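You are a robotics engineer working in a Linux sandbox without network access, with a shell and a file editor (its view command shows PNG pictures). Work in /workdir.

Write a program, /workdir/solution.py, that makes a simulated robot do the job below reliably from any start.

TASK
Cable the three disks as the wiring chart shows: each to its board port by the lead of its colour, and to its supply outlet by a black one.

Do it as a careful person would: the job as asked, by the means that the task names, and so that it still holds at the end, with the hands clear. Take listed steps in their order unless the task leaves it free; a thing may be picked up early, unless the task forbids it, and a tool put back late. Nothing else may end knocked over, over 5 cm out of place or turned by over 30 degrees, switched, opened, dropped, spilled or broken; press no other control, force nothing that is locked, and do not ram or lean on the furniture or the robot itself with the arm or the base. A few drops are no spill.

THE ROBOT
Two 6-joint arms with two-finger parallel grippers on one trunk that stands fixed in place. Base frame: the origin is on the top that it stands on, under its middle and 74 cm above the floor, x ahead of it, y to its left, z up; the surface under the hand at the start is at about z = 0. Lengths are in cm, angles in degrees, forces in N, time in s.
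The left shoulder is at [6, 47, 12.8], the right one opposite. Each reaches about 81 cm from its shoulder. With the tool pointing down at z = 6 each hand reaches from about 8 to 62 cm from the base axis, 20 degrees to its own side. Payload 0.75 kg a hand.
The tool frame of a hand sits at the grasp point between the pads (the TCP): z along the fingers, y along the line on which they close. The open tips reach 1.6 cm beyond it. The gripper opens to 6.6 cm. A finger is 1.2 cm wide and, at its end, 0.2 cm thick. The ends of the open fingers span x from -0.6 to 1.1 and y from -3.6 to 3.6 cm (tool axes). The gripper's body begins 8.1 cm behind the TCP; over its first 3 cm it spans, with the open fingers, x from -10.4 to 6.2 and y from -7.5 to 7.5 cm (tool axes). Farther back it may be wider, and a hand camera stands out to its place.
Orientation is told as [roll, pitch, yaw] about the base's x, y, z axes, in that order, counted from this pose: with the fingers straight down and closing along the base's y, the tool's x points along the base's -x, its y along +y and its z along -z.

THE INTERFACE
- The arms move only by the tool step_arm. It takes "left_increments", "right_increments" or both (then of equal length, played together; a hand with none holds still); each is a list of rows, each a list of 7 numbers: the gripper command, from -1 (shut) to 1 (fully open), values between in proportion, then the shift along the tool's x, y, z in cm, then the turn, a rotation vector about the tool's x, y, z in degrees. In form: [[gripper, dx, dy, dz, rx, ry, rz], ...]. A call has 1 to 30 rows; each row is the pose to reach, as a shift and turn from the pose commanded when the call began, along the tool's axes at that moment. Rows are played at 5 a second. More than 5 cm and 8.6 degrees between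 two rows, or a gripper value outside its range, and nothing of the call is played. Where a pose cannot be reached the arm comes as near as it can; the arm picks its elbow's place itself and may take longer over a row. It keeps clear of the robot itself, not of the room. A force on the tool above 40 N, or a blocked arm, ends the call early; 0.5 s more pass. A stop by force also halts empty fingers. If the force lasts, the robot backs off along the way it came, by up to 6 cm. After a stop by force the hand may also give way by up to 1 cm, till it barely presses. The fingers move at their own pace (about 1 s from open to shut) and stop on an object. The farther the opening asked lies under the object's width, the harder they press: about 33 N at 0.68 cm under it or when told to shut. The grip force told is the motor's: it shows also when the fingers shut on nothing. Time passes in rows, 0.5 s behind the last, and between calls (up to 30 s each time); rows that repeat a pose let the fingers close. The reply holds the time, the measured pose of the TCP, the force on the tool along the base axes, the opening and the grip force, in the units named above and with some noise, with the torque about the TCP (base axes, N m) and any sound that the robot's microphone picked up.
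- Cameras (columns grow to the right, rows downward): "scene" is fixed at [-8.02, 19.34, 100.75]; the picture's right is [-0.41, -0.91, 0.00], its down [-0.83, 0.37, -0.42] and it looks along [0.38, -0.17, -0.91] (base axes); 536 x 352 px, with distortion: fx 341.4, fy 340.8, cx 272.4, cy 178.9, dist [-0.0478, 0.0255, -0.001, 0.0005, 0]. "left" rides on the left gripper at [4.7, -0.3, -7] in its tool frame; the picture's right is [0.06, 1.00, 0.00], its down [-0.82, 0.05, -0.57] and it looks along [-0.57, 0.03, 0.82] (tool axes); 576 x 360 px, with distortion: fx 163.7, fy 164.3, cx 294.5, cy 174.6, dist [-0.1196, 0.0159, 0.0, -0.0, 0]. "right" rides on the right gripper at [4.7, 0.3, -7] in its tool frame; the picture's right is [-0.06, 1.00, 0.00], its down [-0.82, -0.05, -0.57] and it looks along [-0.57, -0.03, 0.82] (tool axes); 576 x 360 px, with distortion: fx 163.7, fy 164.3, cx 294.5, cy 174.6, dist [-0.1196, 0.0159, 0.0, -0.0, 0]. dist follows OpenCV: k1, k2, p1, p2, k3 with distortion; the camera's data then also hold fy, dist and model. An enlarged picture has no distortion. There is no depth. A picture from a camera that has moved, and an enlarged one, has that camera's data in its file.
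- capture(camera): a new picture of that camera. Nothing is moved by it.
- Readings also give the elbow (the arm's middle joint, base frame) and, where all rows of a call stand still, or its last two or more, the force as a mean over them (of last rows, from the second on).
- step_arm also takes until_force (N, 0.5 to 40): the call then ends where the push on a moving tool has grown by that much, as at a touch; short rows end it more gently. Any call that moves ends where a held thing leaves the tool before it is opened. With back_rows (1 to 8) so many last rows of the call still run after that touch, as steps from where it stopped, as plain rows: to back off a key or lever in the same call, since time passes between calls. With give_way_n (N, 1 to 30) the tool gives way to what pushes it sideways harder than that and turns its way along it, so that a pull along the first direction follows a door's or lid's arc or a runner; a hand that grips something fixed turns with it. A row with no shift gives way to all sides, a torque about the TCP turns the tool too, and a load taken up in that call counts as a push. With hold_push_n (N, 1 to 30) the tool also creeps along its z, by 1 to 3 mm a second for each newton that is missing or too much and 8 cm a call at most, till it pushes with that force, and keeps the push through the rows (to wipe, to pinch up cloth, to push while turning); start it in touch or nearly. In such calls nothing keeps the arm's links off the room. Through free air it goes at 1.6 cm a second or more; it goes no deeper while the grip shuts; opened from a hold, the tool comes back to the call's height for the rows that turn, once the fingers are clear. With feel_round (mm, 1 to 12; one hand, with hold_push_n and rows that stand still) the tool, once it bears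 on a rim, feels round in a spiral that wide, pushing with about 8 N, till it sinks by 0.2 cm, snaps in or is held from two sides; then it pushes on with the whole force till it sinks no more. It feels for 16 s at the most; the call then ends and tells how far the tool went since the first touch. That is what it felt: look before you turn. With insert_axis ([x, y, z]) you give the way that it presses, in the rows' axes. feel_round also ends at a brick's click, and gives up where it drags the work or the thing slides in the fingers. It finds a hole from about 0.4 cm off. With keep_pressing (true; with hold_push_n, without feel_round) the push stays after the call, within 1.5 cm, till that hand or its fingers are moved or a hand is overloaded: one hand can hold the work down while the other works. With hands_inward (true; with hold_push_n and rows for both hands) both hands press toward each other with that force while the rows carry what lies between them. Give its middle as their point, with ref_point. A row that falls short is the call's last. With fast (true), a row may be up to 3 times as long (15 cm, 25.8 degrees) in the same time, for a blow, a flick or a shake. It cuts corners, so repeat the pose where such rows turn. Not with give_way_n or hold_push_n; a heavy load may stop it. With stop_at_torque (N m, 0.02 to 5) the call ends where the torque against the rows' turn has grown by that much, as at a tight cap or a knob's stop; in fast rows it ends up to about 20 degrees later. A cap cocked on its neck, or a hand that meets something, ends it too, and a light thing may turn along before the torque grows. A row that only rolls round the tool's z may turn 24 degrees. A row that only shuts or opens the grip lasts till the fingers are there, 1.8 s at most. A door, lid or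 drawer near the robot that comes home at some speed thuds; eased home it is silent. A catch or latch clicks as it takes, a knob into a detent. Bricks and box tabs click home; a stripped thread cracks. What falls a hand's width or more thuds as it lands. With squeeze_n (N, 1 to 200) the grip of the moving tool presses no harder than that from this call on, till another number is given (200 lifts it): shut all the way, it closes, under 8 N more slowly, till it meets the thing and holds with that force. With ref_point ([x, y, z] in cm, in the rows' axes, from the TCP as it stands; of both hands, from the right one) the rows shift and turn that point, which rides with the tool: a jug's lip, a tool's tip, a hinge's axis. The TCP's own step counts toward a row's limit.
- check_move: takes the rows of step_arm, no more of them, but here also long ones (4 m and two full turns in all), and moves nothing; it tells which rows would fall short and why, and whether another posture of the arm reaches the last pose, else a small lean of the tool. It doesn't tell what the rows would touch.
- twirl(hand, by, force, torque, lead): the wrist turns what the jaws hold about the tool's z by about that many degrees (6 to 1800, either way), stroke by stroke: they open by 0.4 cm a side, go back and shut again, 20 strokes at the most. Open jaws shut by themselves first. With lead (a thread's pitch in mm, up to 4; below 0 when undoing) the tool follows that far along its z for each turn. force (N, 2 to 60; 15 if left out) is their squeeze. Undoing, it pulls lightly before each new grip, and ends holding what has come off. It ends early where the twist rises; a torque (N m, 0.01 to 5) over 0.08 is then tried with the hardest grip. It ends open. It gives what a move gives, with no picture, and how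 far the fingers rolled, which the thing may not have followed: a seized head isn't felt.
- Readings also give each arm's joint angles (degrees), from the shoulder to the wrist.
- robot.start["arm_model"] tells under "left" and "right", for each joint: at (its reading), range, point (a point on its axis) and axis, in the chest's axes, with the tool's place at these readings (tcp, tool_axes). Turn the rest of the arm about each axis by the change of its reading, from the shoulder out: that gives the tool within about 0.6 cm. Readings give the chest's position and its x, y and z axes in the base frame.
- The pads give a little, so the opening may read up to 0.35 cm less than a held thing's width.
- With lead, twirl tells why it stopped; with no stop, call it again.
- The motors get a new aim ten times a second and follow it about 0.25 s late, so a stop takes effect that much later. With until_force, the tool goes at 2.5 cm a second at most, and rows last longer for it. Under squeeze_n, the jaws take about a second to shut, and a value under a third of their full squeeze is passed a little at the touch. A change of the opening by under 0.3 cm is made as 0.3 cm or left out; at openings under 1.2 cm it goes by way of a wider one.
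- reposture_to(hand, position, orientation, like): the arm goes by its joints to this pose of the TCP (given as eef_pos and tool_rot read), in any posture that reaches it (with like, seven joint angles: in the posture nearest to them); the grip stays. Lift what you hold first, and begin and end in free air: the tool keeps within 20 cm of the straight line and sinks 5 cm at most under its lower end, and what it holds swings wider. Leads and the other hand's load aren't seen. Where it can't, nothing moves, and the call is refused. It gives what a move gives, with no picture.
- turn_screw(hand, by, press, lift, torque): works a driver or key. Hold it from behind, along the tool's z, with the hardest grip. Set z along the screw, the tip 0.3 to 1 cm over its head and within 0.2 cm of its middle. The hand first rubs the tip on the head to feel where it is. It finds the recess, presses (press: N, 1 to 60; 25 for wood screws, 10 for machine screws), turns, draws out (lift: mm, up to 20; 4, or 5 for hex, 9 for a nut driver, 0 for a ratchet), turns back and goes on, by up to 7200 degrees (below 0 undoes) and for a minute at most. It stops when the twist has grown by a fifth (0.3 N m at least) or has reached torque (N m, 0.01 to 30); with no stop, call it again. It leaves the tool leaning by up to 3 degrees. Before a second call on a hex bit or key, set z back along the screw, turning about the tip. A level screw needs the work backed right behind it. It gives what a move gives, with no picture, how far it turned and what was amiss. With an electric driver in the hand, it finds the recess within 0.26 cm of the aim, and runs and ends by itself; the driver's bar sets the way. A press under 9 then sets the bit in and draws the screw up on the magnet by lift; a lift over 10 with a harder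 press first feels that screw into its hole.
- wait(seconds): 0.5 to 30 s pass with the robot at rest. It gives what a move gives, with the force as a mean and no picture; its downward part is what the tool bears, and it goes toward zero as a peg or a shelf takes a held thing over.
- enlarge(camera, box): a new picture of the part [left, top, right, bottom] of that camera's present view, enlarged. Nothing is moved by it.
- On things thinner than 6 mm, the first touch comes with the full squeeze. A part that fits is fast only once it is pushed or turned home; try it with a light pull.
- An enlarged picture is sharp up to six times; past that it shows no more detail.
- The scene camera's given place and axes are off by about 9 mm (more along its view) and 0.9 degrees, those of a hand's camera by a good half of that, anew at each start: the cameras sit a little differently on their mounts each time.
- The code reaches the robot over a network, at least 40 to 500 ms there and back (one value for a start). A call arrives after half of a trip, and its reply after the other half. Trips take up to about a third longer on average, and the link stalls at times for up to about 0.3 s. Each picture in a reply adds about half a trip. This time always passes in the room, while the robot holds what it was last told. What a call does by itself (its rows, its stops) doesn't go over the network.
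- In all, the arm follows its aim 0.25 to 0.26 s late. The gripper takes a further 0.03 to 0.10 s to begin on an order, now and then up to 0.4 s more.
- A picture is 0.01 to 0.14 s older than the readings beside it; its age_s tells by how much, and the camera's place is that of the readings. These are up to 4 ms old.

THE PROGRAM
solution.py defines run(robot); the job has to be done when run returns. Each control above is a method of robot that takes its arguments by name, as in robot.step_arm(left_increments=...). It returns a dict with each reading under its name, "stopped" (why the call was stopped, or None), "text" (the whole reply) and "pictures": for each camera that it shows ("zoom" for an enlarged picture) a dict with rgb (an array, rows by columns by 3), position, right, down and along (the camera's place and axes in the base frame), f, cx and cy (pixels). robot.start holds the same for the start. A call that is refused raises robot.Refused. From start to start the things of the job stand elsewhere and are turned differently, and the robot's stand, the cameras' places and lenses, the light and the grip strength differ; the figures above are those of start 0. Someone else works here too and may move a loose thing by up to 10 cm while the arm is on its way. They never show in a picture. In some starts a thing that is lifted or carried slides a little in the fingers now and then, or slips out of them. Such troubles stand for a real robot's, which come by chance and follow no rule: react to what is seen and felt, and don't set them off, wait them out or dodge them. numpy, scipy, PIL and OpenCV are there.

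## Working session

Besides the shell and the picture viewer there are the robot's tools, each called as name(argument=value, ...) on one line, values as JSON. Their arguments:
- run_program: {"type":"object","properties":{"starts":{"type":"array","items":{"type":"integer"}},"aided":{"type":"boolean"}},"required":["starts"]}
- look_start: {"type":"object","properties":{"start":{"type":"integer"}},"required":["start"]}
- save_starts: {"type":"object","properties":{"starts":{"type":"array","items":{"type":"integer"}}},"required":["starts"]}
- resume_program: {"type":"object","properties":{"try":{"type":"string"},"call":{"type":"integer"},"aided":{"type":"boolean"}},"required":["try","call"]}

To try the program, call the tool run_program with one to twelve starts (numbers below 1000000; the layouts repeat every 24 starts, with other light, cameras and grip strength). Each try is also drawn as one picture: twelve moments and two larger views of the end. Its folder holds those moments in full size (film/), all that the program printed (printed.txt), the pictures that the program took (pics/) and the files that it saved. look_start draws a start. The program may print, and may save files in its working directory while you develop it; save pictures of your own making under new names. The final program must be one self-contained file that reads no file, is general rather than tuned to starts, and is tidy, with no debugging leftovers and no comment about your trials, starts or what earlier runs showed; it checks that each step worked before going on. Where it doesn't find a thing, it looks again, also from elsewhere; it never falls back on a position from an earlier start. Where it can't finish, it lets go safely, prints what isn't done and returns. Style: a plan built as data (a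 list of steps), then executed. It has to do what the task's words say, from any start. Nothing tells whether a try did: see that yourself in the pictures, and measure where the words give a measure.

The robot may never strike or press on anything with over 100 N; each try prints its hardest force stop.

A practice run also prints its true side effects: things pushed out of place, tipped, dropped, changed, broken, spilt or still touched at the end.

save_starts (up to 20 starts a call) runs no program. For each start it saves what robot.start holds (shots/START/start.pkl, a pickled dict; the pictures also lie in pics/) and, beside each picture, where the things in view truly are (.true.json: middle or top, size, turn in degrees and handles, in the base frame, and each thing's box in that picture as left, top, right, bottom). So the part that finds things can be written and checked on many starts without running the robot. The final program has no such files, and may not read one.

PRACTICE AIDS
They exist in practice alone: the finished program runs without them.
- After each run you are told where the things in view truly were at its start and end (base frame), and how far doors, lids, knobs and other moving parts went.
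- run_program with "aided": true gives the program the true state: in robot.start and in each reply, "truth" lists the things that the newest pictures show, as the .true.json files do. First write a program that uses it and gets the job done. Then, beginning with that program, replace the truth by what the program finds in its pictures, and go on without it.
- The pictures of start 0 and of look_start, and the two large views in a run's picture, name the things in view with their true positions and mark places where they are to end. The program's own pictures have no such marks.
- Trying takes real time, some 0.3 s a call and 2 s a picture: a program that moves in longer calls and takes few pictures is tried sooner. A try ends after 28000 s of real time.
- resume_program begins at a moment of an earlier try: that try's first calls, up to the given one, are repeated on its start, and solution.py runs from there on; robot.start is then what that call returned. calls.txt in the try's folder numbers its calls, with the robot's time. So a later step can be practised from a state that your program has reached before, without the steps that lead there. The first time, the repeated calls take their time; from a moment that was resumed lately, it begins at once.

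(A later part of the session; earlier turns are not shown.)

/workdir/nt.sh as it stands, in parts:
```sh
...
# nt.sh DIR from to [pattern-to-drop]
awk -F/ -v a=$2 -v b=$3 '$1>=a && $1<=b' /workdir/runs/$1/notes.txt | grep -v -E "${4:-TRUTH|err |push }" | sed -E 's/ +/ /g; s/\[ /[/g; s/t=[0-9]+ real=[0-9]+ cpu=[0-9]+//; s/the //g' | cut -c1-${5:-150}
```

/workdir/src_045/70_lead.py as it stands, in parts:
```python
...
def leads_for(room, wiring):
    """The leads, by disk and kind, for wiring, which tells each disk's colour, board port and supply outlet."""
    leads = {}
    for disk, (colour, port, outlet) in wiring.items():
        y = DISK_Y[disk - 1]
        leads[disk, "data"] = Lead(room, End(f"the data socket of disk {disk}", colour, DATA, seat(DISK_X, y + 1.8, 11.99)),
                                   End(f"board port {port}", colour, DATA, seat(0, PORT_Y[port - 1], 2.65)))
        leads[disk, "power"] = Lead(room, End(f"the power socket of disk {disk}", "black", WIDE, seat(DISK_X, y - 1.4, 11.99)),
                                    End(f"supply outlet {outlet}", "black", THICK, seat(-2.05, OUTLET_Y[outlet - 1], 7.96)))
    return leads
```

run_program(starts=[481,482,484,487,488,489,493,495,497,498,500,503])

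```text
start 481: the program ran to its end; ended at 2070 s after 1002 calls; force stops 51, the hardest at 127 N; side effects: rig yellow lead is still touched; picture: runs/045_start481/film.png
truly, at the start (base frame, cm): red data lead middle [25.0, 29.5, 0.2]; red data plug middle [24.0, 21.3, 0.4], turned 113.0 degrees; red data plug middle [28.8, 21.1, 0.4], turned 89.0 degrees; black power lead middle [23.6, -38.5, 0.3]; black power plug middle [17.2, -31.5, 0.4], turned -62.0 degrees; black power plug middle [21.4, -29.2, 0.6], turned -62.0 degrees; yellow data lead middle [33.7, 28.6, 0.3]; yellow data plug middle [33.8, 19.2, 0.4], turned 101.0 degrees; yellow data plug middle [38.4, 20.6, 0.4], turned 84.0 degrees; black power lead middle [32.4, -36.9, 0.3]; black power plug middle [30.0, -27.6, 0.4], turned -90.0 degrees; black power plug middle [34.8, -27.8, 0.6], turned -92.0 degrees; blue data lead middle [39.3, 23.2, 0.2]; blue data plug middle [38.7, 13.7, 0.4], turned 100.0 degrees; blue data plug middle [43.4, 14.6, 0.4], turned 101.0 degrees; black power lead middle [40.3, -41.8, 0.3]
truly, at the end (base frame, cm): red data lead middle [38.5, 5.5, 12.4]; red data plug middle [40.7, 5.8, 12.8], turned -2.0 degrees; red data plug middle [31.8, 6.4, 3.4], turned 177.0 degrees; black power lead middle [34.7, -9.1, 12.8]; black power plug middle [40.4, -7.9, 12.8], turned 179.0 degrees; black power plug middle [29.1, -15.2, 8.8], turned -1.0 degrees; yellow data lead middle [27.5, 26.9, 38.8]; yellow data plug middle [25.1, 25.3, 26.8], turned 152.0 degrees; yellow data plug middle [29.3, 34.6, 35.4], turned 74.0 degrees; black power lead middle [34.5, -15.8, 16.7]; black power plug middle [40.0, -18.4, 12.8], turned 179.0 degrees; black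 power plug middle [28.9, -19.7, 8.8], turned -1.0 degrees; blue data lead middle [33.6, -10.5, 13.9]; blue data plug middle [40.0, -15.2, 12.8], turned 179.0 degrees; blue data plug middle [31.5, -2.6, 3.5], turned -3.0 degrees; black power lead middle [31.8, -2.4, 17.5]
est: stopped in row 4 (left hand): force on tool passed its limit at 103 N (readings are from after stop); commanded pose is now measured one
2011 yellow lead from data disk 2 to board port 2: stopped in row 4 (left hand): force on tool passed its limit at 117 N (readings are from after stop); co
2014 get_in_step: stopped (left hand): force on tool passed its limit at 97 N (readings are from after stop); commanded pose is now measured one
2015 rest: stopped in row 4 (left hand): force on tool passed its limit at 103 N (readings are from after stop); commanded pose is now measured one
2016 get_in_step: stopped (left hand): force on tool passed its limit at 97 N (readings are from after stop); commanded pose is now measured one
2018 rest: stopped in row 1 (left hand): force on tool passed its limit at 97 N (readings are from after stop); commanded pose is now measured one
2022 yellow lead from data disk 2 to board port 2: stopped in row 3 (left hand): force on tool passed its limit at 99 N (readings are from after stop); com
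2028 rest: stopped in row 4 (left hand): force on tool passed its limit at 102 N (readings are from after stop); commanded pose is now measured one
2030 get_in_step: stopped (left hand): force on tool passed its limit at 96 N (readings are from after stop); commanded pose is now measured one
2035 yellow lead from data disk 2 to board port 2: stopped in row 3 (left hand): force on tool passed its limit at 102 N (readings are from after stop); co
2042 rest: stopped in row 4 (left hand): force on tool passed its limit at 103 N (readings are from after stop); commanded pose is now measured one
2046 get_in_step: stopped (left hand): force on tool passed its limit at 96 N (readings are from after stop); commanded pose is now measured one
2051 inspect: stopped in row 4 (left hand): force on tool passed its limit at 106 N (readings are from after stop); commanded pose is now measured one
2057 inspect: stopped in row 5 (left hand): force on tool passed its limit at 105 N (readings are from after stop); commanded pose is now measured one
2063 inspect: stopped in row 5 (left hand): force on tool passed its limit at 108 N (readings are from after stop); commanded pose is now measured one
2068 rest: stopped in row 5 (left hand): force on tool passed its limit at 105 N (readings are from after stop); commanded pose is now measured one
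2070 Not done: yellow lead from data disk 2 to board port 2.
2070 END t=2070 real=2897 cpu=147 {'snap': 12, 'pop': 2}

start 482: the program ran to its end; ended at 1524 s after 705 calls; force stops 0; side effects: none; picture: runs/045_start482/film.png
truly, at the start (base frame, cm): red data lead middle [13.5, 26.8, 0.2]; red data plug middle [15.9, 17.6, 0.4], turned 119.0 degrees; red data plug middle [20.1, 19.9, 0.4], turned 119.0 degrees; black power lead middle [24.0, -39.3, 0.3]; black power plug middle [18.9, -31.3, 0.4], turned -70.0 degrees; black power plug middle [23.4, -29.7, 0.6], turned -71.0 degrees; yellow data lead middle [35.1, 26.4, 0.2]; yellow data plug middle [32.0, 17.3, 0.4], turned 86.0 degrees; yellow data plug middle [36.8, 17.0, 0.4], turned 86.0 degrees; black power lead middle [31.7, -37.3, 0.3]; black power plug middle [31.4, -27.7, 0.4], turned -102.0 degrees; black power plug middle [36.1, -29.0, 0.6], turned -104.0 degrees; blue data lead middle [44.7, 27.7, 0.2]; blue data plug middle [40.4, 19.2, 0.4], turned 78.0 degrees; blue data plug middle [45.1, 18.2, 0.4], turned 78.0 degrees; black power lead middle [49.7, -39.3, 0.3]
truly, at the end (base frame, cm): red data lead middle [32.7, 8.6, 14.1]; red data plug middle [37.9, 5.9, 12.8], turned -6.0 degrees; red data plug middle [29.3, 7.2, 3.4], turned 174.0 degrees; black power lead middle [31.2, -12.7, 16.7]; black power plug middle [36.6, -7.7, 12.8], turned 175.0 degrees; black power plug middle [25.0, -14.2, 8.9], turned -4.0 degrees; yellow data lead middle [34.9, 1.0, 12.0]; yellow data plug middle [28.8, 2.7, 3.4], turned -6.0 degrees; yellow data plug middle [36.9, -4.5, 12.8], turned 175.0 degrees; black power lead middle [28.9, -18.2, 18.2]; black power plug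 middle [35.5, -18.2, 12.8], turned 175.0 degrees; black power plug middle [24.5, -18.6, 8.8], turned -6.0 degrees; blue data lead middle [33.7, -6.0, 13.1]; blue data plug middle [28.4, -1.7, 3.4], turned -7.0 degrees; blue data plug middle [35.9, -15.0, 12.9], turned 175.0 degrees; black power lead middle [30.9, -3.3, 18.6]
762 black lead from power disk 2 to supply outlet 2: left arm can't reach power disk 2
807 black lead from power disk 2 to supply outlet 2: left arm can't reach power disk 2
1524 END t=1524 real=1908 cpu=88 {'snap': 12, 'pop': 0}

start 484: the program ran to its end; ended at 2403 s after 1239 calls; force stops 5, the hardest at 50 N; side effects: none; picture: runs/045_start484/film.png
truly, at the start (base frame, cm): red data lead middle [21.3, 17.5, 0.2]; red data plug middle [18.1, 8.6, 0.4], turned 85.0 degrees; red data plug middle [22.8, 8.1, 0.4], turned 85.0 degrees; black power lead middle [18.0, -24.4, 0.3]; black power plug middle [13.1, -16.3, 0.4], turned -73.0 degrees; black power plug middle [17.7, -14.9, 0.6], turned -73.0 degrees; yellow data lead middle [31.2, 34.0, 0.2]; yellow data plug middle [28.3, 24.9, 0.4], turned 93.0 degrees; yellow data plug middle [32.9, 26.1, 0.4], turned 73.0 degrees; black power lead middle [30.5, -33.7, 0.3]; black power plug middle [30.4, -24.1, 0.4], turned -104.0 degrees; black power plug middle [35.1, -25.3, 0.6], turned -104.0 degrees; blue data lead middle [48.8, 31.4, 0.2]; blue data plug middle [45.1, 22.7, 0.4], turned 82.0 degrees; blue data plug middle [49.8, 22.0, 0.4], turned 82.0 degrees; black power lead middle [45.8, -30.7, 0.3]
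truly, at the end (base frame, cm): red data lead middle [21.3, 17.4, 0.2]; red data plug middle [18.0, 8.4, 0.4], turned 72.0 degrees; red data plug middle [22.8, 8.1, 0.4], turned 85.0 degrees; black power lead middle [40.6, -8.5, 16.3]; black power plug middle [46.3, -11.3, 12.8], turned -178.0 degrees; black power plug middle [35.5, -13.2, 8.8], turned 2.0 degrees; yellow data lead middle [38.8, 3.3, 13.7]; yellow data plug middle [46.0, 2.4, 12.8], turned -176.0 degrees; yellow data plug middle [36.9, 8.5, 3.4], turned 1.0 degrees; black power lead middle [30.1, -33.5, 0.3]; black power plug middle [30.2, -24.1, 0.4], turned -103.0 degrees; black power plug middle [32.6, -24.7, 0.6], turned -95.0 degrees; blue data lead middle [43.7, 1.5, 11.8]; blue data plug middle [36.2, 3.7, 4.2], turned 4.0 degrees; blue data plug middle [46.4, -7.6, 13.3], turned 179.0 degrees; black power lead middle [14.0, -0.8, 0.4]
ue lead from data disk 3 to board port 3: left arm can't reach board port 3
580 blue lead from data disk 3 to board port 3: stopped in row 6 (left hand): held thing left tool; commanded pose is now measured one
582 check_hold: left hand has no good hold of plug
582 check_grip: left hand has no good hold of plug
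621 blue lead from data disk 3 to board port 3: right hand has no good hold of plug
654 blue lead from data disk 3 to board port 3: right hand has no good hold of plug
686 blue lead from data disk 3 to board port 3: right hand has no good hold of plug
719 blue lead from data disk 3 to board port 3: right hand has no good hold of plug
752 blue lead from data disk 3 to board port 3: right hand has no good hold of plug
784 blue lead from data disk 3 to board port 3: right hand has no good hold of plug
1097 black lead from power disk 3 to supply outlet 3: plug doesn't go into power disk 3
1277 black lead from power disk 3 to supply outlet 3: plug doesn't go into power disk 3
1437 black lead from power disk 3 to supply outlet 3: plug doesn't go into power disk 3
1531 heard: pop plug_in
1548 press: stopped in row 3 (right hand): force on tool passed its limit at 40 N (readings are from after stop); commanded pose is now measured one
1624 black lead from power disk 3 to supply outlet 3: plug doesn't go into power disk 3
1745 black lead from power disk 3 to supply outlet 3: left arm can't reach
1757 check_tray: tray has been moved
2064 black lead from power disk 2 to supply outlet 2: right hand has no good hold of plug
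2066 check_hold: right hand has no good hold of plug
2066 check_grip: right hand has no good hold of plug
2123 black lead from power disk 2 to supply outlet 2: right hand has no good hold of plug
2125 check_hold: right hand has no good hold of plug
2125 check_grip: right hand has no good hold of plug
2200 black lead from power disk 2 to supply outlet 2: stopped in row 4 (right hand): force on tool passed its limit at 50 N (readings are from after stop);
2260 black lead from power disk 2 to supply outlet 2: right hand has no good hold of plug
2262 check_hold: right hand has no good hold of plug
2262 check_grip: right hand has no good hold of plug
2316 black lead from power disk 2 to supply outlet 2: plug isn't where it was
2351 black lead from power disk 2 to supply outlet 2: stopped in row 4 (right hand): force on tool passed its limit at 48 N (readings are from after stop);
2403 ENOUGH
2403 END t=2403 real=2958 cpu=108 {'snap': 5, 'pop': 1}

start 487: the program ran to its end; ended at 1550 s after 711 calls; force stops 1, the hardest at 40 N; side effects: none; picture: runs/045_start487/film.png
truly, at the start (base frame, cm): red data lead middle [14.5, 21.3, 0.2]; red data plug middle [15.0, 11.8, 0.4], turned 107.0 degrees; red data plug middle [19.6, 13.2, 0.4], turned 107.0 degrees; black power lead middle [24.6, -40.6, 0.3]; black power plug middle [19.8, -32.4, 0.4], turned -74.0 degrees; black power plug middle [24.5, -31.1, 0.6], turned -74.0 degrees; yellow data lead middle [34.2, 21.5, 0.2]; yellow data plug middle [28.2, 14.1, 0.4], turned 65.0 degrees; yellow data plug middle [32.6, 12.1, 0.4], turned 65.0 degrees; black power lead middle [36.2, -44.6, 0.3]; black power plug middle [31.4, -36.3, 0.4], turned -75.0 degrees; black power plug middle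 [36.1, -35.1, 0.6], turned -75.0 degrees; blue data lead middle [42.2, 23.4, 0.2]; blue data plug middle [40.1, 14.0, 0.4], turned 98.0 degrees; blue data plug middle [44.8, 14.7, 0.4], turned 84.0 degrees; black power lead middle [45.1, -42.6, 0.3]
truly, at the end (base frame, cm): red data lead middle [36.2, 4.7, 14.7]; red data plug middle [41.7, 1.2, 12.8], turned -5.0 degrees; red data plug middle [32.8, 2.2, 3.5], turned 176.0 degrees; black power lead middle [34.2, -19.3, 16.4]; black power plug middle [39.8, -22.9, 12.8], turned 176.0 degrees; black power plug middle [28.8, -23.6, 8.8], turned -5.0 degrees; yellow data lead middle [38.7, -3.5, 12.9]; yellow data plug middle [32.5, -2.2, 3.4], turned -4.0 degrees; yellow data plug middle [40.9, -9.3, 12.8], turned 176.0 degrees; black power lead middle [34.9, -8.2, 18.4]; black power plug middle [41.5, -2.0, 12.8], turned 175.0 degrees; black power plug middle [29.5, -14.7, 8.8], turned -4.0 degrees; blue data lead middle [37.9, -11.5, 13.4]; blue data plug middle [32.2, -6.7, 3.4], turned -5.0 degrees; blue data plug middle [40.1, -19.7, 12.8], turned 176.0 degrees; black power lead middle [34.5, -16.6, 17.7]
1407 press: stopped in row 3 (left hand): force on tool passed its limit at 40 N (readings are from after stop); commanded pose is now measured one
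1415 red lead from data disk 1 to board port 1: stopped in row 1 (left hand): arm was blocked; commanded pose is now measured one
1550 END t=1550 real=1948 cpu=77 {'snap': 12, 'pop': 0}

start 488: the program ran to its end; ended at 1749 s after 798 calls; force stops 2, the hardest at 40 N; side effects: none; picture: runs/045_start488/film.png
truly, at the start (base frame, cm): red data lead middle [15.0, 24.7, 0.2]; red data plug middle [16.6, 15.3, 0.4], turned 114.0 degrees; red data plug middle [21.0, 17.3, 0.4], turned 114.0 degrees; black power lead middle [21.8, -39.5, 0.3]; black power plug middle [18.9, -30.4, 0.4], turned -87.0 degrees; black power plug middle [23.7, -30.2, 0.6], turned -87.0 degrees; yellow data lead middle [32.3, 27.1, 0.2]; yellow data plug middle [31.2, 17.6, 0.4], turned 98.0 degrees; yellow data plug middle [35.9, 18.3, 0.4], turned 98.0 degrees; black power lead middle [35.3, -36.0, 0.3]; black power plug middle [31.4, -27.5, 0.4], turned 104.0 degrees; black power plug middle [36.0, -26.4, 0.6], turned 71.0 degrees; blue data lead middle [57.7, 19.0, 0.2]; blue data plug middle [51.0, 12.2, 0.4], turned 60.0 degrees; blue data plug middle [55.2, 9.9, 0.4], turned 60.0 degrees; black power lead middle [43.1, -42.8, 0.3]
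truly, at the end (base frame, cm): red data lead middle [29.9, 5.7, 15.6]; red data plug middle [35.6, 6.5, 12.8], turned 0.0 degrees; red data plug middle [26.7, 6.7, 3.5], turned -178.0 degrees; black power lead middle [31.1, -13.0, 16.3]; black power plug middle [35.9, -7.2, 12.8], turned -179.0 degrees; black power plug middle [25.1, -15.0, 8.8], turned 2.0 degrees; yellow data lead middle [31.0, 0.8, 14.2]; yellow data plug middle [35.9, -3.9, 12.8], turned -178.0 degrees; yellow data plug middle [26.9, 2.2, 3.4], turned -1.0 degrees; black power lead middle [30.2, -20.4, 17.2]; black power plug middle [36.1, -17.7, 12.8], turned -178.0 degrees; black power plug middle [25.2, -19.5, 8.8], turned 3.0 degrees; blue data lead middle [32.7, -6.7, 12.2]; blue data plug middle [26.9, -2.3, 3.4], turned -1.0 degrees; blue data plug middle [36.1, -14.5, 12.8], turned -177.0 degrees; black power lead middle [29.5, -3.5, 18.5]
926 press: stopped in row 3 (right hand): force on tool passed its limit at 40 N (readings are from after stop); commanded pose is now measured one
954 press: stopped in row 3 (right hand): force on tool passed its limit at 40 N (readings are from after stop); commanded pose is now measured one
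1104 black lead from power disk 2 to supply outlet 2: plug has slid in fingers
1140 black lead from power disk 2 to supply outlet 2: left hand has no good hold of plug
1161 black lead from power disk 2 to supply outlet 2: left arm can't reach plug
1749 END t=1749 real=2372 cpu=107 {'snap': 12, 'pop': 0}

start 489: the program ran to its end; ended at 1706 s after 643 calls; force stops 0; side effects: none; picture: runs/045_start489/film.png
truly, at the start (base frame, cm): red data lead middle [11.5, 28.4, 0.2]; red data plug middle [11.8, 18.9, 0.4], turned 107.0 degrees; red data plug middle [16.4, 20.2, 0.4], turned 107.0 degrees; black power lead middle [5.4, -18.1, 0.3]; black power plug middle [5.7, -8.6, 0.4], turned -106.0 degrees; black power plug middle [10.3, -9.9, 0.6], turned -107.0 degrees; yellow data lead middle [29.2, 30.2, 0.4]; yellow data plug middle [23.5, 22.1, 0.4], turned 168.0 degrees; yellow data plug middle [28.5, 21.0, 0.4], turned 104.0 degrees; black power lead middle [25.3, -33.0, 0.3]; black power plug middle [25.8, -23.5, 0.4], turned -108.0 degrees; black power plug middle [30.4, -25.0, 0.6], turned -108.0 degrees; blue data lead middle [36.4, 31.3, 0.3]; blue data plug middle [39.8, 22.4, 0.4], turned 130.0 degrees; blue data plug middle [43.9, 25.1, 0.4], turned 171.0 degrees; black power lead middle [37.2, -33.9, 0.3]
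truly, at the end (base frame, cm): red data lead middle [34.0, 10.0, 13.2]; red data plug middle [36.7, 12.2, 12.8], turned 7.0 degrees; red data plug middle [27.8, 11.5, 3.4], turned -173.0 degrees; black power lead middle [33.9, 1.0, 15.6]; black power plug middle [37.0, 9.0, 12.8], turned -174.0 degrees; black power plug middle [27.9, -5.8, 8.8], turned 7.0 degrees; yellow data lead middle [31.9, 5.6, 14.0]; yellow data plug middle [37.9, 1.8, 12.8], turned 8.0 degrees; yellow data plug middle [28.4, 7.0, 3.4], turned -172.0 degrees; black power lead middle [33.2, -9.6, 16.2]; black power plug middle [39.6, -11.8, 12.8], turned -174.0 degrees; black power plug middle [29.0, -14.8, 8.8], turned 8.0 degrees; blue data lead middle [31.9, -4.8, 13.5]; blue data plug middle [39.2, -8.6, 12.8], turned -172.0 degrees; blue data plug middle [28.9, 2.6, 3.4], turned 6.0 degrees; black power lead middle [32.4, -5.6, 19.1]
748 black lead from power disk 3 to supply outlet 3: right arm can't get at hanging plug
1706 END t=1706 real=2072 cpu=88 {'snap': 12, 'pop': 0}

start 493: the program ran to its end; ended at 1417 s after 656 calls; force stops 0; side effects: none; picture: runs/045_start493/film.png
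truly, at the start (base frame, cm): red data lead middle [16.0, 26.3, 0.2]; red data plug middle [19.2, 17.4, 0.4], turned 125.0 degrees; red data plug middle [23.2, 20.1, 0.4], turned 125.0 degrees; black power lead middle [25.8, -38.6, 0.3]; black power plug middle [18.9, -32.0, 0.4], turned -57.0 degrees; black power plug middle [23.0, -29.4, 0.6], turned -61.0 degrees; yellow data lead middle [32.3, 28.7, 0.2]; yellow data plug middle [30.7, 19.2, 0.4], turned 102.0 degrees; yellow data plug middle [35.3, 20.6, 0.4], turned 83.0 degrees; black power lead middle [33.8, -40.0, 0.3]; black power plug middle [31.1, -30.8, 0.4], turned -90.0 degrees; black power plug middle [35.9, -30.8, 0.6], turned -89.0 degrees; blue data lead middle [46.2, 25.0, 0.2]; blue data plug middle [41.4, 16.8, 0.4], turned 74.0 degrees; blue data plug middle [46.0, 15.5, 0.4], turned 74.0 degrees; black power lead middle [46.6, -39.1, 0.3]
truly, at the end (base frame, cm): red data lead middle [37.3, 8.7, 14.6]; red data plug middle [42.9, 4.9, 12.8], turned -10.0 degrees; red data plug middle [34.2, 6.7, 3.4], turned 171.0 degrees; black power lead middle [32.3, -18.5, 18.3]; black power plug middle [38.9, -19.0, 12.8], turned 171.0 degrees; black power plug middle [27.9, -18.8, 8.9], turned -9.0 degrees; yellow data lead middle [34.6, -2.4, 10.5]; yellow data plug middle [41.2, -5.5, 12.8], turned 172.0 degrees; yellow data plug middle [33.5, 2.3, 3.4], turned -10.0 degrees; black power lead middle [34.0, -12.1, 17.8]; black power plug middle [40.6, -8.7, 12.8], turned 171.0 degrees; black power plug middle [28.6, -14.3, 8.8], turned -9.0 degrees; blue data lead middle [38.4, -7.2, 13.0]; blue data plug middle [32.8, -2.2, 3.4], turned -11.0 degrees; blue data plug middle [39.5, -15.8,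 12.8], turned 171.0 degrees; black power lead middle [35.2, -3.8, 18.4]
864 black lead from power disk 2 to supply outlet 2: right hand out of reach, approached as far as arm can: row 19 (row 19: arm can't take that pose from 
867 withdraw: right arm can't reach
1046 black lead from power disk 1 to supply outlet 1: left hand out of reach, approached as far as arm can: row 6 (row 6: arm can't take that pose from thi
1417 END t=1417 real=1815 cpu=72 {'snap': 12, 'pop': 0}

start 495: the program ran to its end; ended at 1468 s after 688 calls; force stops 0; side effects: none; picture: runs/045_start495/film.png
truly, at the start (base frame, cm): red data lead middle [22.1, 33.5, 0.2]; red data plug middle [18.8, 25.5, 0.4], turned 89.0 degrees; red data plug middle [23.3, 24.0, 0.4], turned 97.0 degrees; black power lead middle [20.5, -32.7, 0.3]; black power plug middle [19.1, -23.3, 0.4], turned -96.0 degrees; black power plug middle [23.8, -23.8, 0.6], turned -96.0 degrees; yellow data lead middle [29.5, 33.0, 0.2]; yellow data plug middle [30.7, 23.5, 0.4], turned 112.0 degrees; yellow data plug middle [35.2, 25.3, 0.4], turned 112.0 degrees; black power lead middle [31.7, -32.4, 0.3]; black power plug middle [30.0, -23.0, 0.4], turned -94.0 degrees; black power plug middle [34.8, -23.3, 0.6], turned -94.0 degrees; blue data lead middle [41.9, 32.3, 0.2]; blue data plug middle [44.1, 23.0, 0.4], turned 118.0 degrees; blue data plug middle [48.4, 25.3, 0.4], turned 118.0 degrees; black power lead middle [50.8, -27.2, 0.3]
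truly, at the end (base frame, cm): red data lead middle [29.1, 8.1, 14.2]; red data plug middle [35.4, 9.8, 12.8], turned 171.0 degrees; red data plug middle [26.7, 11.5, 3.4], turned -9.0 degrees; black power lead middle [26.6, -6.5, 19.3]; black power plug middle [33.4, -3.8, 12.8], turned 171.0 degrees; black power plug middle [21.5, -9.7, 8.8], turned -8.0 degrees; yellow data lead middle [28.0, 3.4, 15.6]; yellow data plug middle [33.9, -0.6, 12.8], turned 172.0 degrees; yellow data plug middle [26.0, 7.0, 3.4], turned -8.0 degrees; black power lead middle [24.5, -11.1, 14.8]; black power plug middle [31.9, -14.2, 12.8], turned 172.0 degrees; black power plug middle [20.8, -14.2, 8.8], turned -8.0 degrees; blue data lead middle [26.9, -4.7, 14.7]; blue data plug middle [32.4, -11.0, 12.8], turned 172.0 degrees; blue data plug middle [25.4, 2.6, 3.4], turned -9.0 degrees; black power lead middle [27.7, 1.1, 18.5]
576 black lead from power disk 3 to supply outlet 3: plug isn't where it was
1468 END t=1468 real=1968 cpu=76 {'snap': 12, 'pop': 0}

start 497: the program ran to its end; ended at 1337 s after 625 calls; force stops 0; side effects: none; picture: runs/045_start497/film.png
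truly, at the start (base frame, cm): red data lead middle [21.9, 23.8, 0.2]; red data plug middle [17.3, 15.4, 0.4], turned 76.0 degrees; red data plug middle [21.9, 14.3, 0.4], turned 76.0 degrees; black power lead middle [21.0, -36.9, 0.3]; black power plug middle [14.8, -29.6, 0.4], turned -64.0 degrees; black power plug middle [19.2, -27.5, 0.6], turned -64.0 degrees; yellow data lead middle [28.9, 24.5, 0.2]; yellow data plug middle [26.6, 15.2, 0.4], turned 91.0 degrees; yellow data plug middle [31.4, 15.3, 0.4], turned 91.0 degrees; black power lead middle [39.6, -39.4, 0.6]; black power plug middle [31.4, -34.7, 0.4], turned -43.0 degrees; black power plug middle [34.8, -31.0, 0.6], turned -47.0 degrees; blue data lead middle [42.8, 23.2, 0.2]; blue data plug middle [44.1, 13.7, 0.4], turned 112.0 degrees; blue data plug middle [48.5, 15.6, 0.4], turned 112.0 degrees; black power lead middle [43.6, -39.1, 0.3]
truly, at the end (base frame, cm): red data lead middle [41.2, 3.9, 12.7]; red data plug middle [44.1, 5.9, 12.8], turned 3.0 degrees; red data plug middle [35.2, 5.9, 3.4], turned -177.0 degrees; black power lead middle [39.3, -15.5, 16.5]; black power plug middle [45.2, -18.3, 12.8], turned -177.0 degrees; black power plug middle [34.4, -20.4, 8.9], turned 3.0 degrees; yellow data lead middle [37.8, -4.2, 10.0]; yellow data plug middle [44.6, -4.6, 12.8], turned -176.0 degrees; yellow data plug middle [35.4, 1.4, 3.4], turned 3.0 degrees; black power lead middle [39.2, -12.6, 17.6]; black power plug middle [44.7, -7.8, 12.8], turned -177.0 degrees; black power plug middle [34.1, -15.9, 8.8], turned 3.0 degrees; blue data lead middle [38.5, -9.8, 14.3]; blue data plug middle [45.1, -15.1, 12.8], turned -177.0 degrees; blue data plug middle [35.6, -3.1, 3.4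], turned 2.0 degrees; black power lead middle [38.5, -4.4, 18.6]
1337 END t=1337 real=1717 cpu=68 {'snap': 12, 'pop': 0}

start 498: the program ran to its end; ended at 2411 s after 1043 calls; force stops 0; side effects: rig black2 lead a is still touched; picture: runs/045_start498/film.png
truly, at the start (base frame, cm): red data lead middle [13.2, 21.4, 0.2]; red data plug middle [9.0, 12.8, 0.4], turned 79.0 degrees; red data plug middle [13.7, 11.9, 0.4], turned 79.0 degrees; black power lead middle [6.5, -28.5, 0.3]; black power plug middle [8.9, -19.2, 0.4], turned -119.0 degrees; black power plug middle [13.1, -21.6, 0.6], turned -119.0 degrees; yellow data lead middle [31.7, 28.3, 0.2]; yellow data plug middle [29.8, 18.7, 0.4], turned 95.0 degrees; yellow data plug middle [34.4, 20.2, 0.4], turned 84.0 degrees; black power lead middle [27.4, -37.4, 0.3]; black power plug middle [29.5, -28.1, 0.4], turned -117.0 degrees; black power plug middle [33.7, -30.3, 0.6], turned -117.0 degrees; blue data lead middle [43.1, 26.7, 0.2]; blue data plug middle [40.0, 17.7, 0.4], turned 85.0 degrees; blue data plug middle [44.7, 17.3, 0.4], turned 85.0 degrees; black power lead middle [46.5, -37.9, 0.3]
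truly, at the end (base frame, cm): red data lead middle [37.4, 9.4, 13.1]; red data plug middle [33.7, 7.3, 3.4], turned -179.0 degrees; red data plug middle [42.5, 7.2, 12.8], turned 2.0 degrees; black power lead middle [36.3, -2.3, 17.9]; black power plug middle [42.6, 4.0, 12.8], turned -178.0 degrees; black power plug middle [32.1, -9.9, 8.8], turned 2.0 degrees; yellow data lead middle [35.9, -0.5, 12.7]; yellow data plug middle [42.9, -3.3, 12.8], turned -177.0 degrees; yellow data plug middle [33.8, 2.8, 3.4], turned 3.0 degrees; black power lead middle [20.3, -3.4, 35.7]; black power plug middle [15.3, -4.6, 48.4], turned -111.0 degrees; black power plug middle [20.3, -2.2, 25.2], turned 73.0 degrees; blue data lead middle [39.5, -5.0, 14.8]; blue data plug middle [33.9, -1.7, 3.4], turned 1.0 degrees; blue data plug middle [43.1, -13.7, 12.9], turned -178.0 degrees; black power lead middle [37.1, -14.2, 16.9]
888 black lead from power disk 2 to supply outlet 2: right hand has no good hold of plug
924 black lead from power disk 2 to supply outlet 2: right hand has no good hold of plug
963 black lead from power disk 2 to supply outlet 2: right hand has no good hold of plug
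1007 black lead from power disk 2 to supply outlet 2: right hand has no good hold of plug
1052 black lead from power disk 2 to supply outlet 2: right hand has no good hold of plug
1095 black lead from power disk 2 to supply outlet 2: right hand has no good hold of plug
1137 black lead from power disk 2 to supply outlet 2: right hand has no good hold of plug
1186 heard: pop unplug
1258 black lead from power disk 2 to supply outlet 2: hanging plug is nowhere to be seen
1304 black lead from power disk 2 to supply outlet 2: hanging plug is nowhere to be seen
1783 black lead from power disk 2 to supply outlet 2: left hand has no good hold of plug
1784 check_hold: left hand has no good hold of plug
1784 check_grip: left hand has no good hold of plug
2077 black lead from power disk 2 to supply outlet 2: there is no free way for arm
2109 black lead from power disk 2 to supply outlet 2: hanging plug is nowhere to be seen
2239 black lead from power disk 2 to supply outlet 2: right arm can't reach plug
2363 black lead from power disk 2 to supply outlet 2: there is no free way for arm
2411 ENOUGH
2411 END t=2411 real=2989 cpu=188 {'snap': 11, 'pop': 1}

start 500: the program ran to its end; ended at 1522 s after 700 calls; force stops 0; side effects: none; picture: runs/045_start500/film.png
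truly, at the start (base frame, cm): red data lead middle [19.7, 30.5, 0.2]; red data plug middle [17.6, 21.2, 0.4], turned 92.0 degrees; red data plug middle [22.4, 21.4, 0.4], turned 92.0 degrees; black power lead middle [2.6, -26.2, 0.3]; black power plug middle [7.5, -18.0, 0.6], turned -106.0 degrees; yellow data lead middle [28.7, 30.6, 0.2]; yellow data plug middle [26.4, 21.4, 0.4], turned 90.0 degrees; yellow data plug middle [31.2, 21.4, 0.4], turned 90.0 degrees; black power lead middle [25.3, -33.8, 0.3]; black power plug middle [24.7, -24.3, 0.4], turned -101.0 degrees; black power plug middle [29.4, -25.2, 0.6], turned -101.0 degrees; blue data lead middle [40.2, 30.8, 0.2]; blue data plug middle [35.2, 22.6, 0.4], turned 73.0 degrees; blue data plug middle [39.8, 21.2, 0.4], turned 73.0 degrees; black power lead middle [34.7, -32.3, 0.3]; black power plug middle [35.6, -22.8, 0.4], turned -110.0 degrees
truly, at the end (base frame, cm): red data lead middle [28.3, 11.6, 13.4]; red data plug middle [25.2, 10.4, 3.4], turned 178.0 degrees; red data plug middle [34.0, 9.7, 12.8], turned -3.0 degrees; black power lead middle [29.8, -0.6, 15.4]; black power plug middle [33.9, 6.5, 12.8], turned 177.0 degrees; black power plug middle [22.5, -6.6, 8.8], turned -2.0 degrees; yellow data lead middle [29.0, 4.3, 13.2]; yellow data plug middle [33.6, -0.7, 12.8], turned -1.0 degrees; yellow data plug middle [25.0, 6.0, 3.4], turned 178.0 degrees; black power lead middle [26.3, -6.8, 18.7]; black power plug middle [33.5, -3.9, 12.8], turned 178.0 degrees; black power plug middle [22.2, -11.2, 9.0], turned -2.0 degrees; blue data lead middle [30.2, -1.9, 13.2]; blue data plug middle [24.8, 1.5, 3.4], turned -3.0 degrees; blue data plug middle [33.2, -11.2, 12.8], turned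 179.0 degrees; black power lead middle [26.6, -15.9, 18.0]
933 black lead from power disk 1 to supply outlet 1: right hand out of reach, approached as far as arm can: row 6 (row 6: arm would meet robot's body; sho
1331 red lead from data disk 1 to board port 1: right arm can't reach board port 1
1522 END t=1522 real=1969 cpu=94 {'snap': 12, 'pop': 0}

start 503: the program ran to its end; ended at 1312 s after 627 calls; force stops 0; side effects: none; picture: runs/045_start503/film.png
truly, at the start (base frame, cm): red data lead middle [18.9, 31.6, 0.2]; red data plug middle [14.0, 23.5, 0.4], turned 74.0 degrees; red data plug middle [18.6, 22.1, 0.4], turned 74.0 degrees; black power lead middle [18.0, -23.8, 0.3]; black power plug middle [11.4, -16.8, 0.4], turned -61.0 degrees; black power plug middle [15.7, -14.5, 0.6], turned -61.0 degrees; yellow data lead middle [32.4, 33.3, 0.2]; yellow data plug middle [28.3, 24.7, 0.4], turned 85.0 degrees; yellow data plug middle [33.0, 24.0, 0.4], turned 74.0 degrees; black power lead middle [32.4, -33.4, 0.3]; black power plug middle [30.4, -24.0, 0.4], turned -92.0 degrees; black power plug middle [35.2, -24.2, 0.6], turned -92.0 degrees; blue data lead middle [42.8, 33.4, 0.2]; blue data plug middle [38.8, 25.2, 0.4], turned 88.0 degrees; blue data plug middle [43.4, 23.9, 0.4], turned 74.0 degrees; black power lead middle [43.6, -34.4, 0.3]
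truly, at the end (base frame, cm): red data lead middle [35.5, 7.0, 14.0]; red data plug middle [40.8, 10.2, 12.8], turned 180.0 degrees; red data plug middle [31.8, 10.7, 3.4], turned -1.0 degrees; black power lead middle [34.3, 0.6, 18.4]; black power plug middle [40.7, 7.0, 12.8], turned 180.0 degrees; black power plug middle [29.8, -6.6, 8.8], turned 1.0 degrees; yellow data lead middle [37.8, 5.4, 12.3]; yellow data plug middle [31.8, 6.1, 3.4], turned 0.0 degrees; yellow data plug middle [40.7, -0.2, 12.8], turned -179.0 degrees; black power lead middle [34.8, -11.2, 17.2]; black power plug middle [40.7, -14.0, 12.8], turned -179.0 degrees; black power plug middle [29.8, -15.5, 8.8], turned 1.0 degrees; blue data lead middle [37.6, -1.1, 12.9]; blue data plug middle [31.9, 1.6, 3.4], turned -1.0 degrees; blue data plug middle [40.7, -10.7, 12.9], turned -179.0 degrees; black power lead middle [34.0, -6.5, 19.0]
1312 END t=1312 real=1669 cpu=62 {'snap': 12, 'pop': 0}
```

```bash
cd /workdir; grep -E "!!|PICK|TAKE|PLUG_IN|HAND_OVER|UNPLUG|LET_GO|DRAG|ASTRAY" runs/045_start481/notes.txt | sed -E 's/ +/ /g; s/t=[0-9]+ real=[0-9]+ cpu=[0-9]+//; s/the //g; s/array//g; s/ socket of//g; s/lead from.*: (stopped|.*)/: \1/' | cut -c1-190 | head -75
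```

```text
92/45/23 PICK left board port 2 23 
135/65/26 TAKE right data disk 2 26 
190/91/35 PLUG_IN right data disk 2 35 
247/115/37 PLUG_IN left board port 2 37 
291/136/40 PICK left board port 3 40 
335/158/44 TAKE right data disk 3 44 
373/177/50 PLUG_IN right data disk 3 50 
422/198/52 PLUG_IN left board port 3 52 
458/215/55 PICK right supply outlet 3 55 
502/237/58 HAND_OVER left supply outlet 3 58 
542/254/63 TAKE right power disk 3 63 
573/270/68 PLUG_IN right power disk 3 68 
620/292/70 HAND_OVER right supply outlet 3 70 
654/308/75 PLUG_IN right supply outlet 3 75 
696/329/78 PICK right supply outlet 2 78 
728/345/81 HAND_OVER left supply outlet 2 81 
766/362/86 TAKE right power disk 2 86 
796/378/91 PLUG_IN right power disk 2 91 
846/402/93 HAND_OVER right supply outlet 2 93 
886/419/98 PLUG_IN right supply outlet 2 98 
933/441/101 PICK right supply outlet 1 101 
976/461/104 TAKE left power disk 1 104 
1062/488/112 PLUG_IN left power disk 1 112 
1117/513/114 PLUG_IN right supply outlet 1 114 
1162/534/117 PICK left data disk 1 117 
1202/554/120 TAKE right board port 1 120 
1237/570/125 PLUG_IN left data disk 1 125 
1312/609/130 !! red : plug has slid in fingers
1315/614/132 LET_GO left data disk 1 132 
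1325/615/132 !! heard: pop let_go
1352/624/132 TAKE left data disk 1 132 
1424/651/140 PLUG_IN left data disk 1 140 
1493/677/142 PLUG_IN right board port 1 142 
1575/728/159 !! The plug has come out of board port 2.
1575/728/159 UNPLUG right data disk 2 159 
1592/738/160 !! heard: pop unplug
1596/741/161 TAKE left board port 2 161 
1657/755/165 !! yellow : hanging plug is nowhere to be seen
1680/763/166 TAKE left board port 2 166 
1745/777/170 !! yellow : plug isn't where it was
1761/785/171 TAKE left board port 2 171 
1797/803/177 PLUG_IN right data disk 2 177 
1824/810/177 ASTRAY [('l', ([ 25., 14., 87., 48., 64., -87.]), ([-0., 2., 0., -0., -0., 0.])), ('r', ([ 67., 21., 67., 132., -76., -108.]), ([-0., 0., -1., 0., -0., -0.]))]
1824/810/177 !! yellow : held thing left tool; commanded pose is now measured one
1826/812/177 !! check_hold: right hand has no good hold of plug
1826/812/177 !! check_grip: right hand has no good hold of plug
1841/819/178 TAKE right data disk 2 178 
1848/821/178 ASTRAY [('l', ([ 74., -10., 76., 1., 106., -22.]), ([ -7., 1., 2., 5., -6., -19.])), ('r', ([ 12., -22., 105., 0., 88., 12.]), ([-0., -0., -0., 0., 0., -0.]))]
1848/821/178 !! yellow : force on tool passed its limit at 108 N (readings are from after stop); commanded pose is now measured one
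1856/829/179 TAKE right data disk 2 179 
1861/831/179 ASTRAY [('l', ([ 82., -12., 78., -1., 106., -14.]), ([-15., 2., 0., 6., -5., -25.])), ('r', ([ 12., -22., 105., 0., 88., 12.]), ([ 0., -0., -1., 0., 1., 0.]))]
1861/831/179 !! yellow : force on tool passed its limit at 127 N (readings are from after stop); commanded pose is now measured one
1870/839/180 TAKE right data disk 2 180 
1872/841/180 ASTRAY [('l', ([ 71., -9., 75., 4., 108., -52.]), ([-4., -1., 3., 1., -7., 14.])), ('r', ([ 12., -22., 105., 0., 88., 12.]), ([ 0., 0., -0., 0., -0., 0.]))]
1872/841/180 !! yellow : force on tool passed its limit at 99 N (readings are from after stop); commanded pose is now measured one
1880/849/181 HAND_OVER right board port 2 181 
1884/851/182 ASTRAY [('l', ([ 67., -10., 78., 5., 101., -39.]), ([ 0., 0., -0., -0., 0., -0.])), ('r', ([ 12., -22., 105., 0., 88., 12.]), ([ 0., -0., -3., 0., 2., 0.]))]
1884/851/182 !! get_in_step: stopped (left hand): force on tool passed its limit at 97 N (readings are from after stop); commanded pose is now measured one
1886/852/182 ASTRAY [('l', ([ 64., -9., 72., 12., 102., 47.]), ([ 3., -1., 5., -6., -1., -86.])), ('r', ([ 12., -22., 102., -0., 90., 12.]), ([ 0., 0., -0., 0., 0., -0.]))]
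1886/852/182 !! yellow : force on tool passed its limit at 115 N (readings are from after stop); commanded pose is now measured one
1894/860/183 HAND_OVER right board port 2 183 
1898/863/184 ASTRAY [('l', ([ 71., -5., 68., 10., 101., 54.]), ([ -4., -5., 9., -4., 1., -92.])), ('r', ([ 12., -22., 105., 0., 88., 12.]), ([ 0., -0., -0., 0., -0., 0.]))]
1898/863/184 !! yellow : force on tool passed its limit at 99 N (readings are from after stop); commanded pose is now measured one
1906/871/185 TAKE right data disk 2 185 
1908/873/185 ASTRAY [('l', ([ 83., 0., 65., -1., 107., -12.]), ([-15., -8., 12., 6., -5., -26.])), ('r', ([ 12., -22., 105., 0., 88., 12.]), ([ 0., -0., -0., 0., -0., 0.]))]
1908/873/185 !! yellow : force on tool passed its limit at 107 N (readings are from after stop); commanded pose is now measured one
1921/882/186 ASTRAY [('l', ([ 68., -8., 77., 5., 102., -39.]), ([-0., 0., 0., 0., -0., -0.])), ('r', ([ 12., -22., 105., 0., 88., 12.]), ([ 0., 2., -16., 0., 13., 0.]))]
1921/882/186 !! get_in_step: stopped (left hand): force on tool passed its limit at 97 N (readings are from after stop); commanded pose is now measured one
1922/883/186 ASTRAY [('l', ([ 77., 2., 63., 0., 108., -19.]), ([ -7., -7., 11., 4., -5., -20.])), ('r', ([ 12., -20., 89., 0., 101., 12.]), ([ 0., 0., -1., -0., 1., 0.]))]
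1922/883/186 !! travel: stopped in row 3 (left hand): force on tool passed its limit at 122 N (readings are from after stop); commanded pose is now measured one
1924/884/186 ASTRAY [('l', ([ 70., -6., 73., 4., 103., -39.]), ([-0., -0., 0., 0., -0., -0.])), ('r', ([ 12., -20., 88., -0., 102., 12.]), ([ 0., 0., -0., 0., 0., -0.]))]
1924/884/186 !! withdraw: stopped in row 1 (left hand): force on tool passed its limit at 98 N (readings are from after stop); commanded pose is now measured one
1927/886/186 ASTRAY [('l', ([ 12., -22., 105., 0., 88., 12.]), ([ 55., 15., -30., 4., 14., -51.])), ('r', ([ 12., -20., 88., -0., 102., 12.]), ([ 0., 0., -0., 0., 0., -0.]))]
1927/886/186 !! rest: stopped in row 4 (left hand): force on tool passed its limit at 101 N (readings are from after stop); commanded pose is now measured one
1928/887/186 ASTRAY [('l', ([ 67., -7., 76., 4., 101., -39.]), ([-0., 0., -0., -0., 0., -0.])), ('r', ([ 12., -20., 88., -0., 102., 12.]), ([ 0., 0., -0., 0., 0., -0.]))]
```

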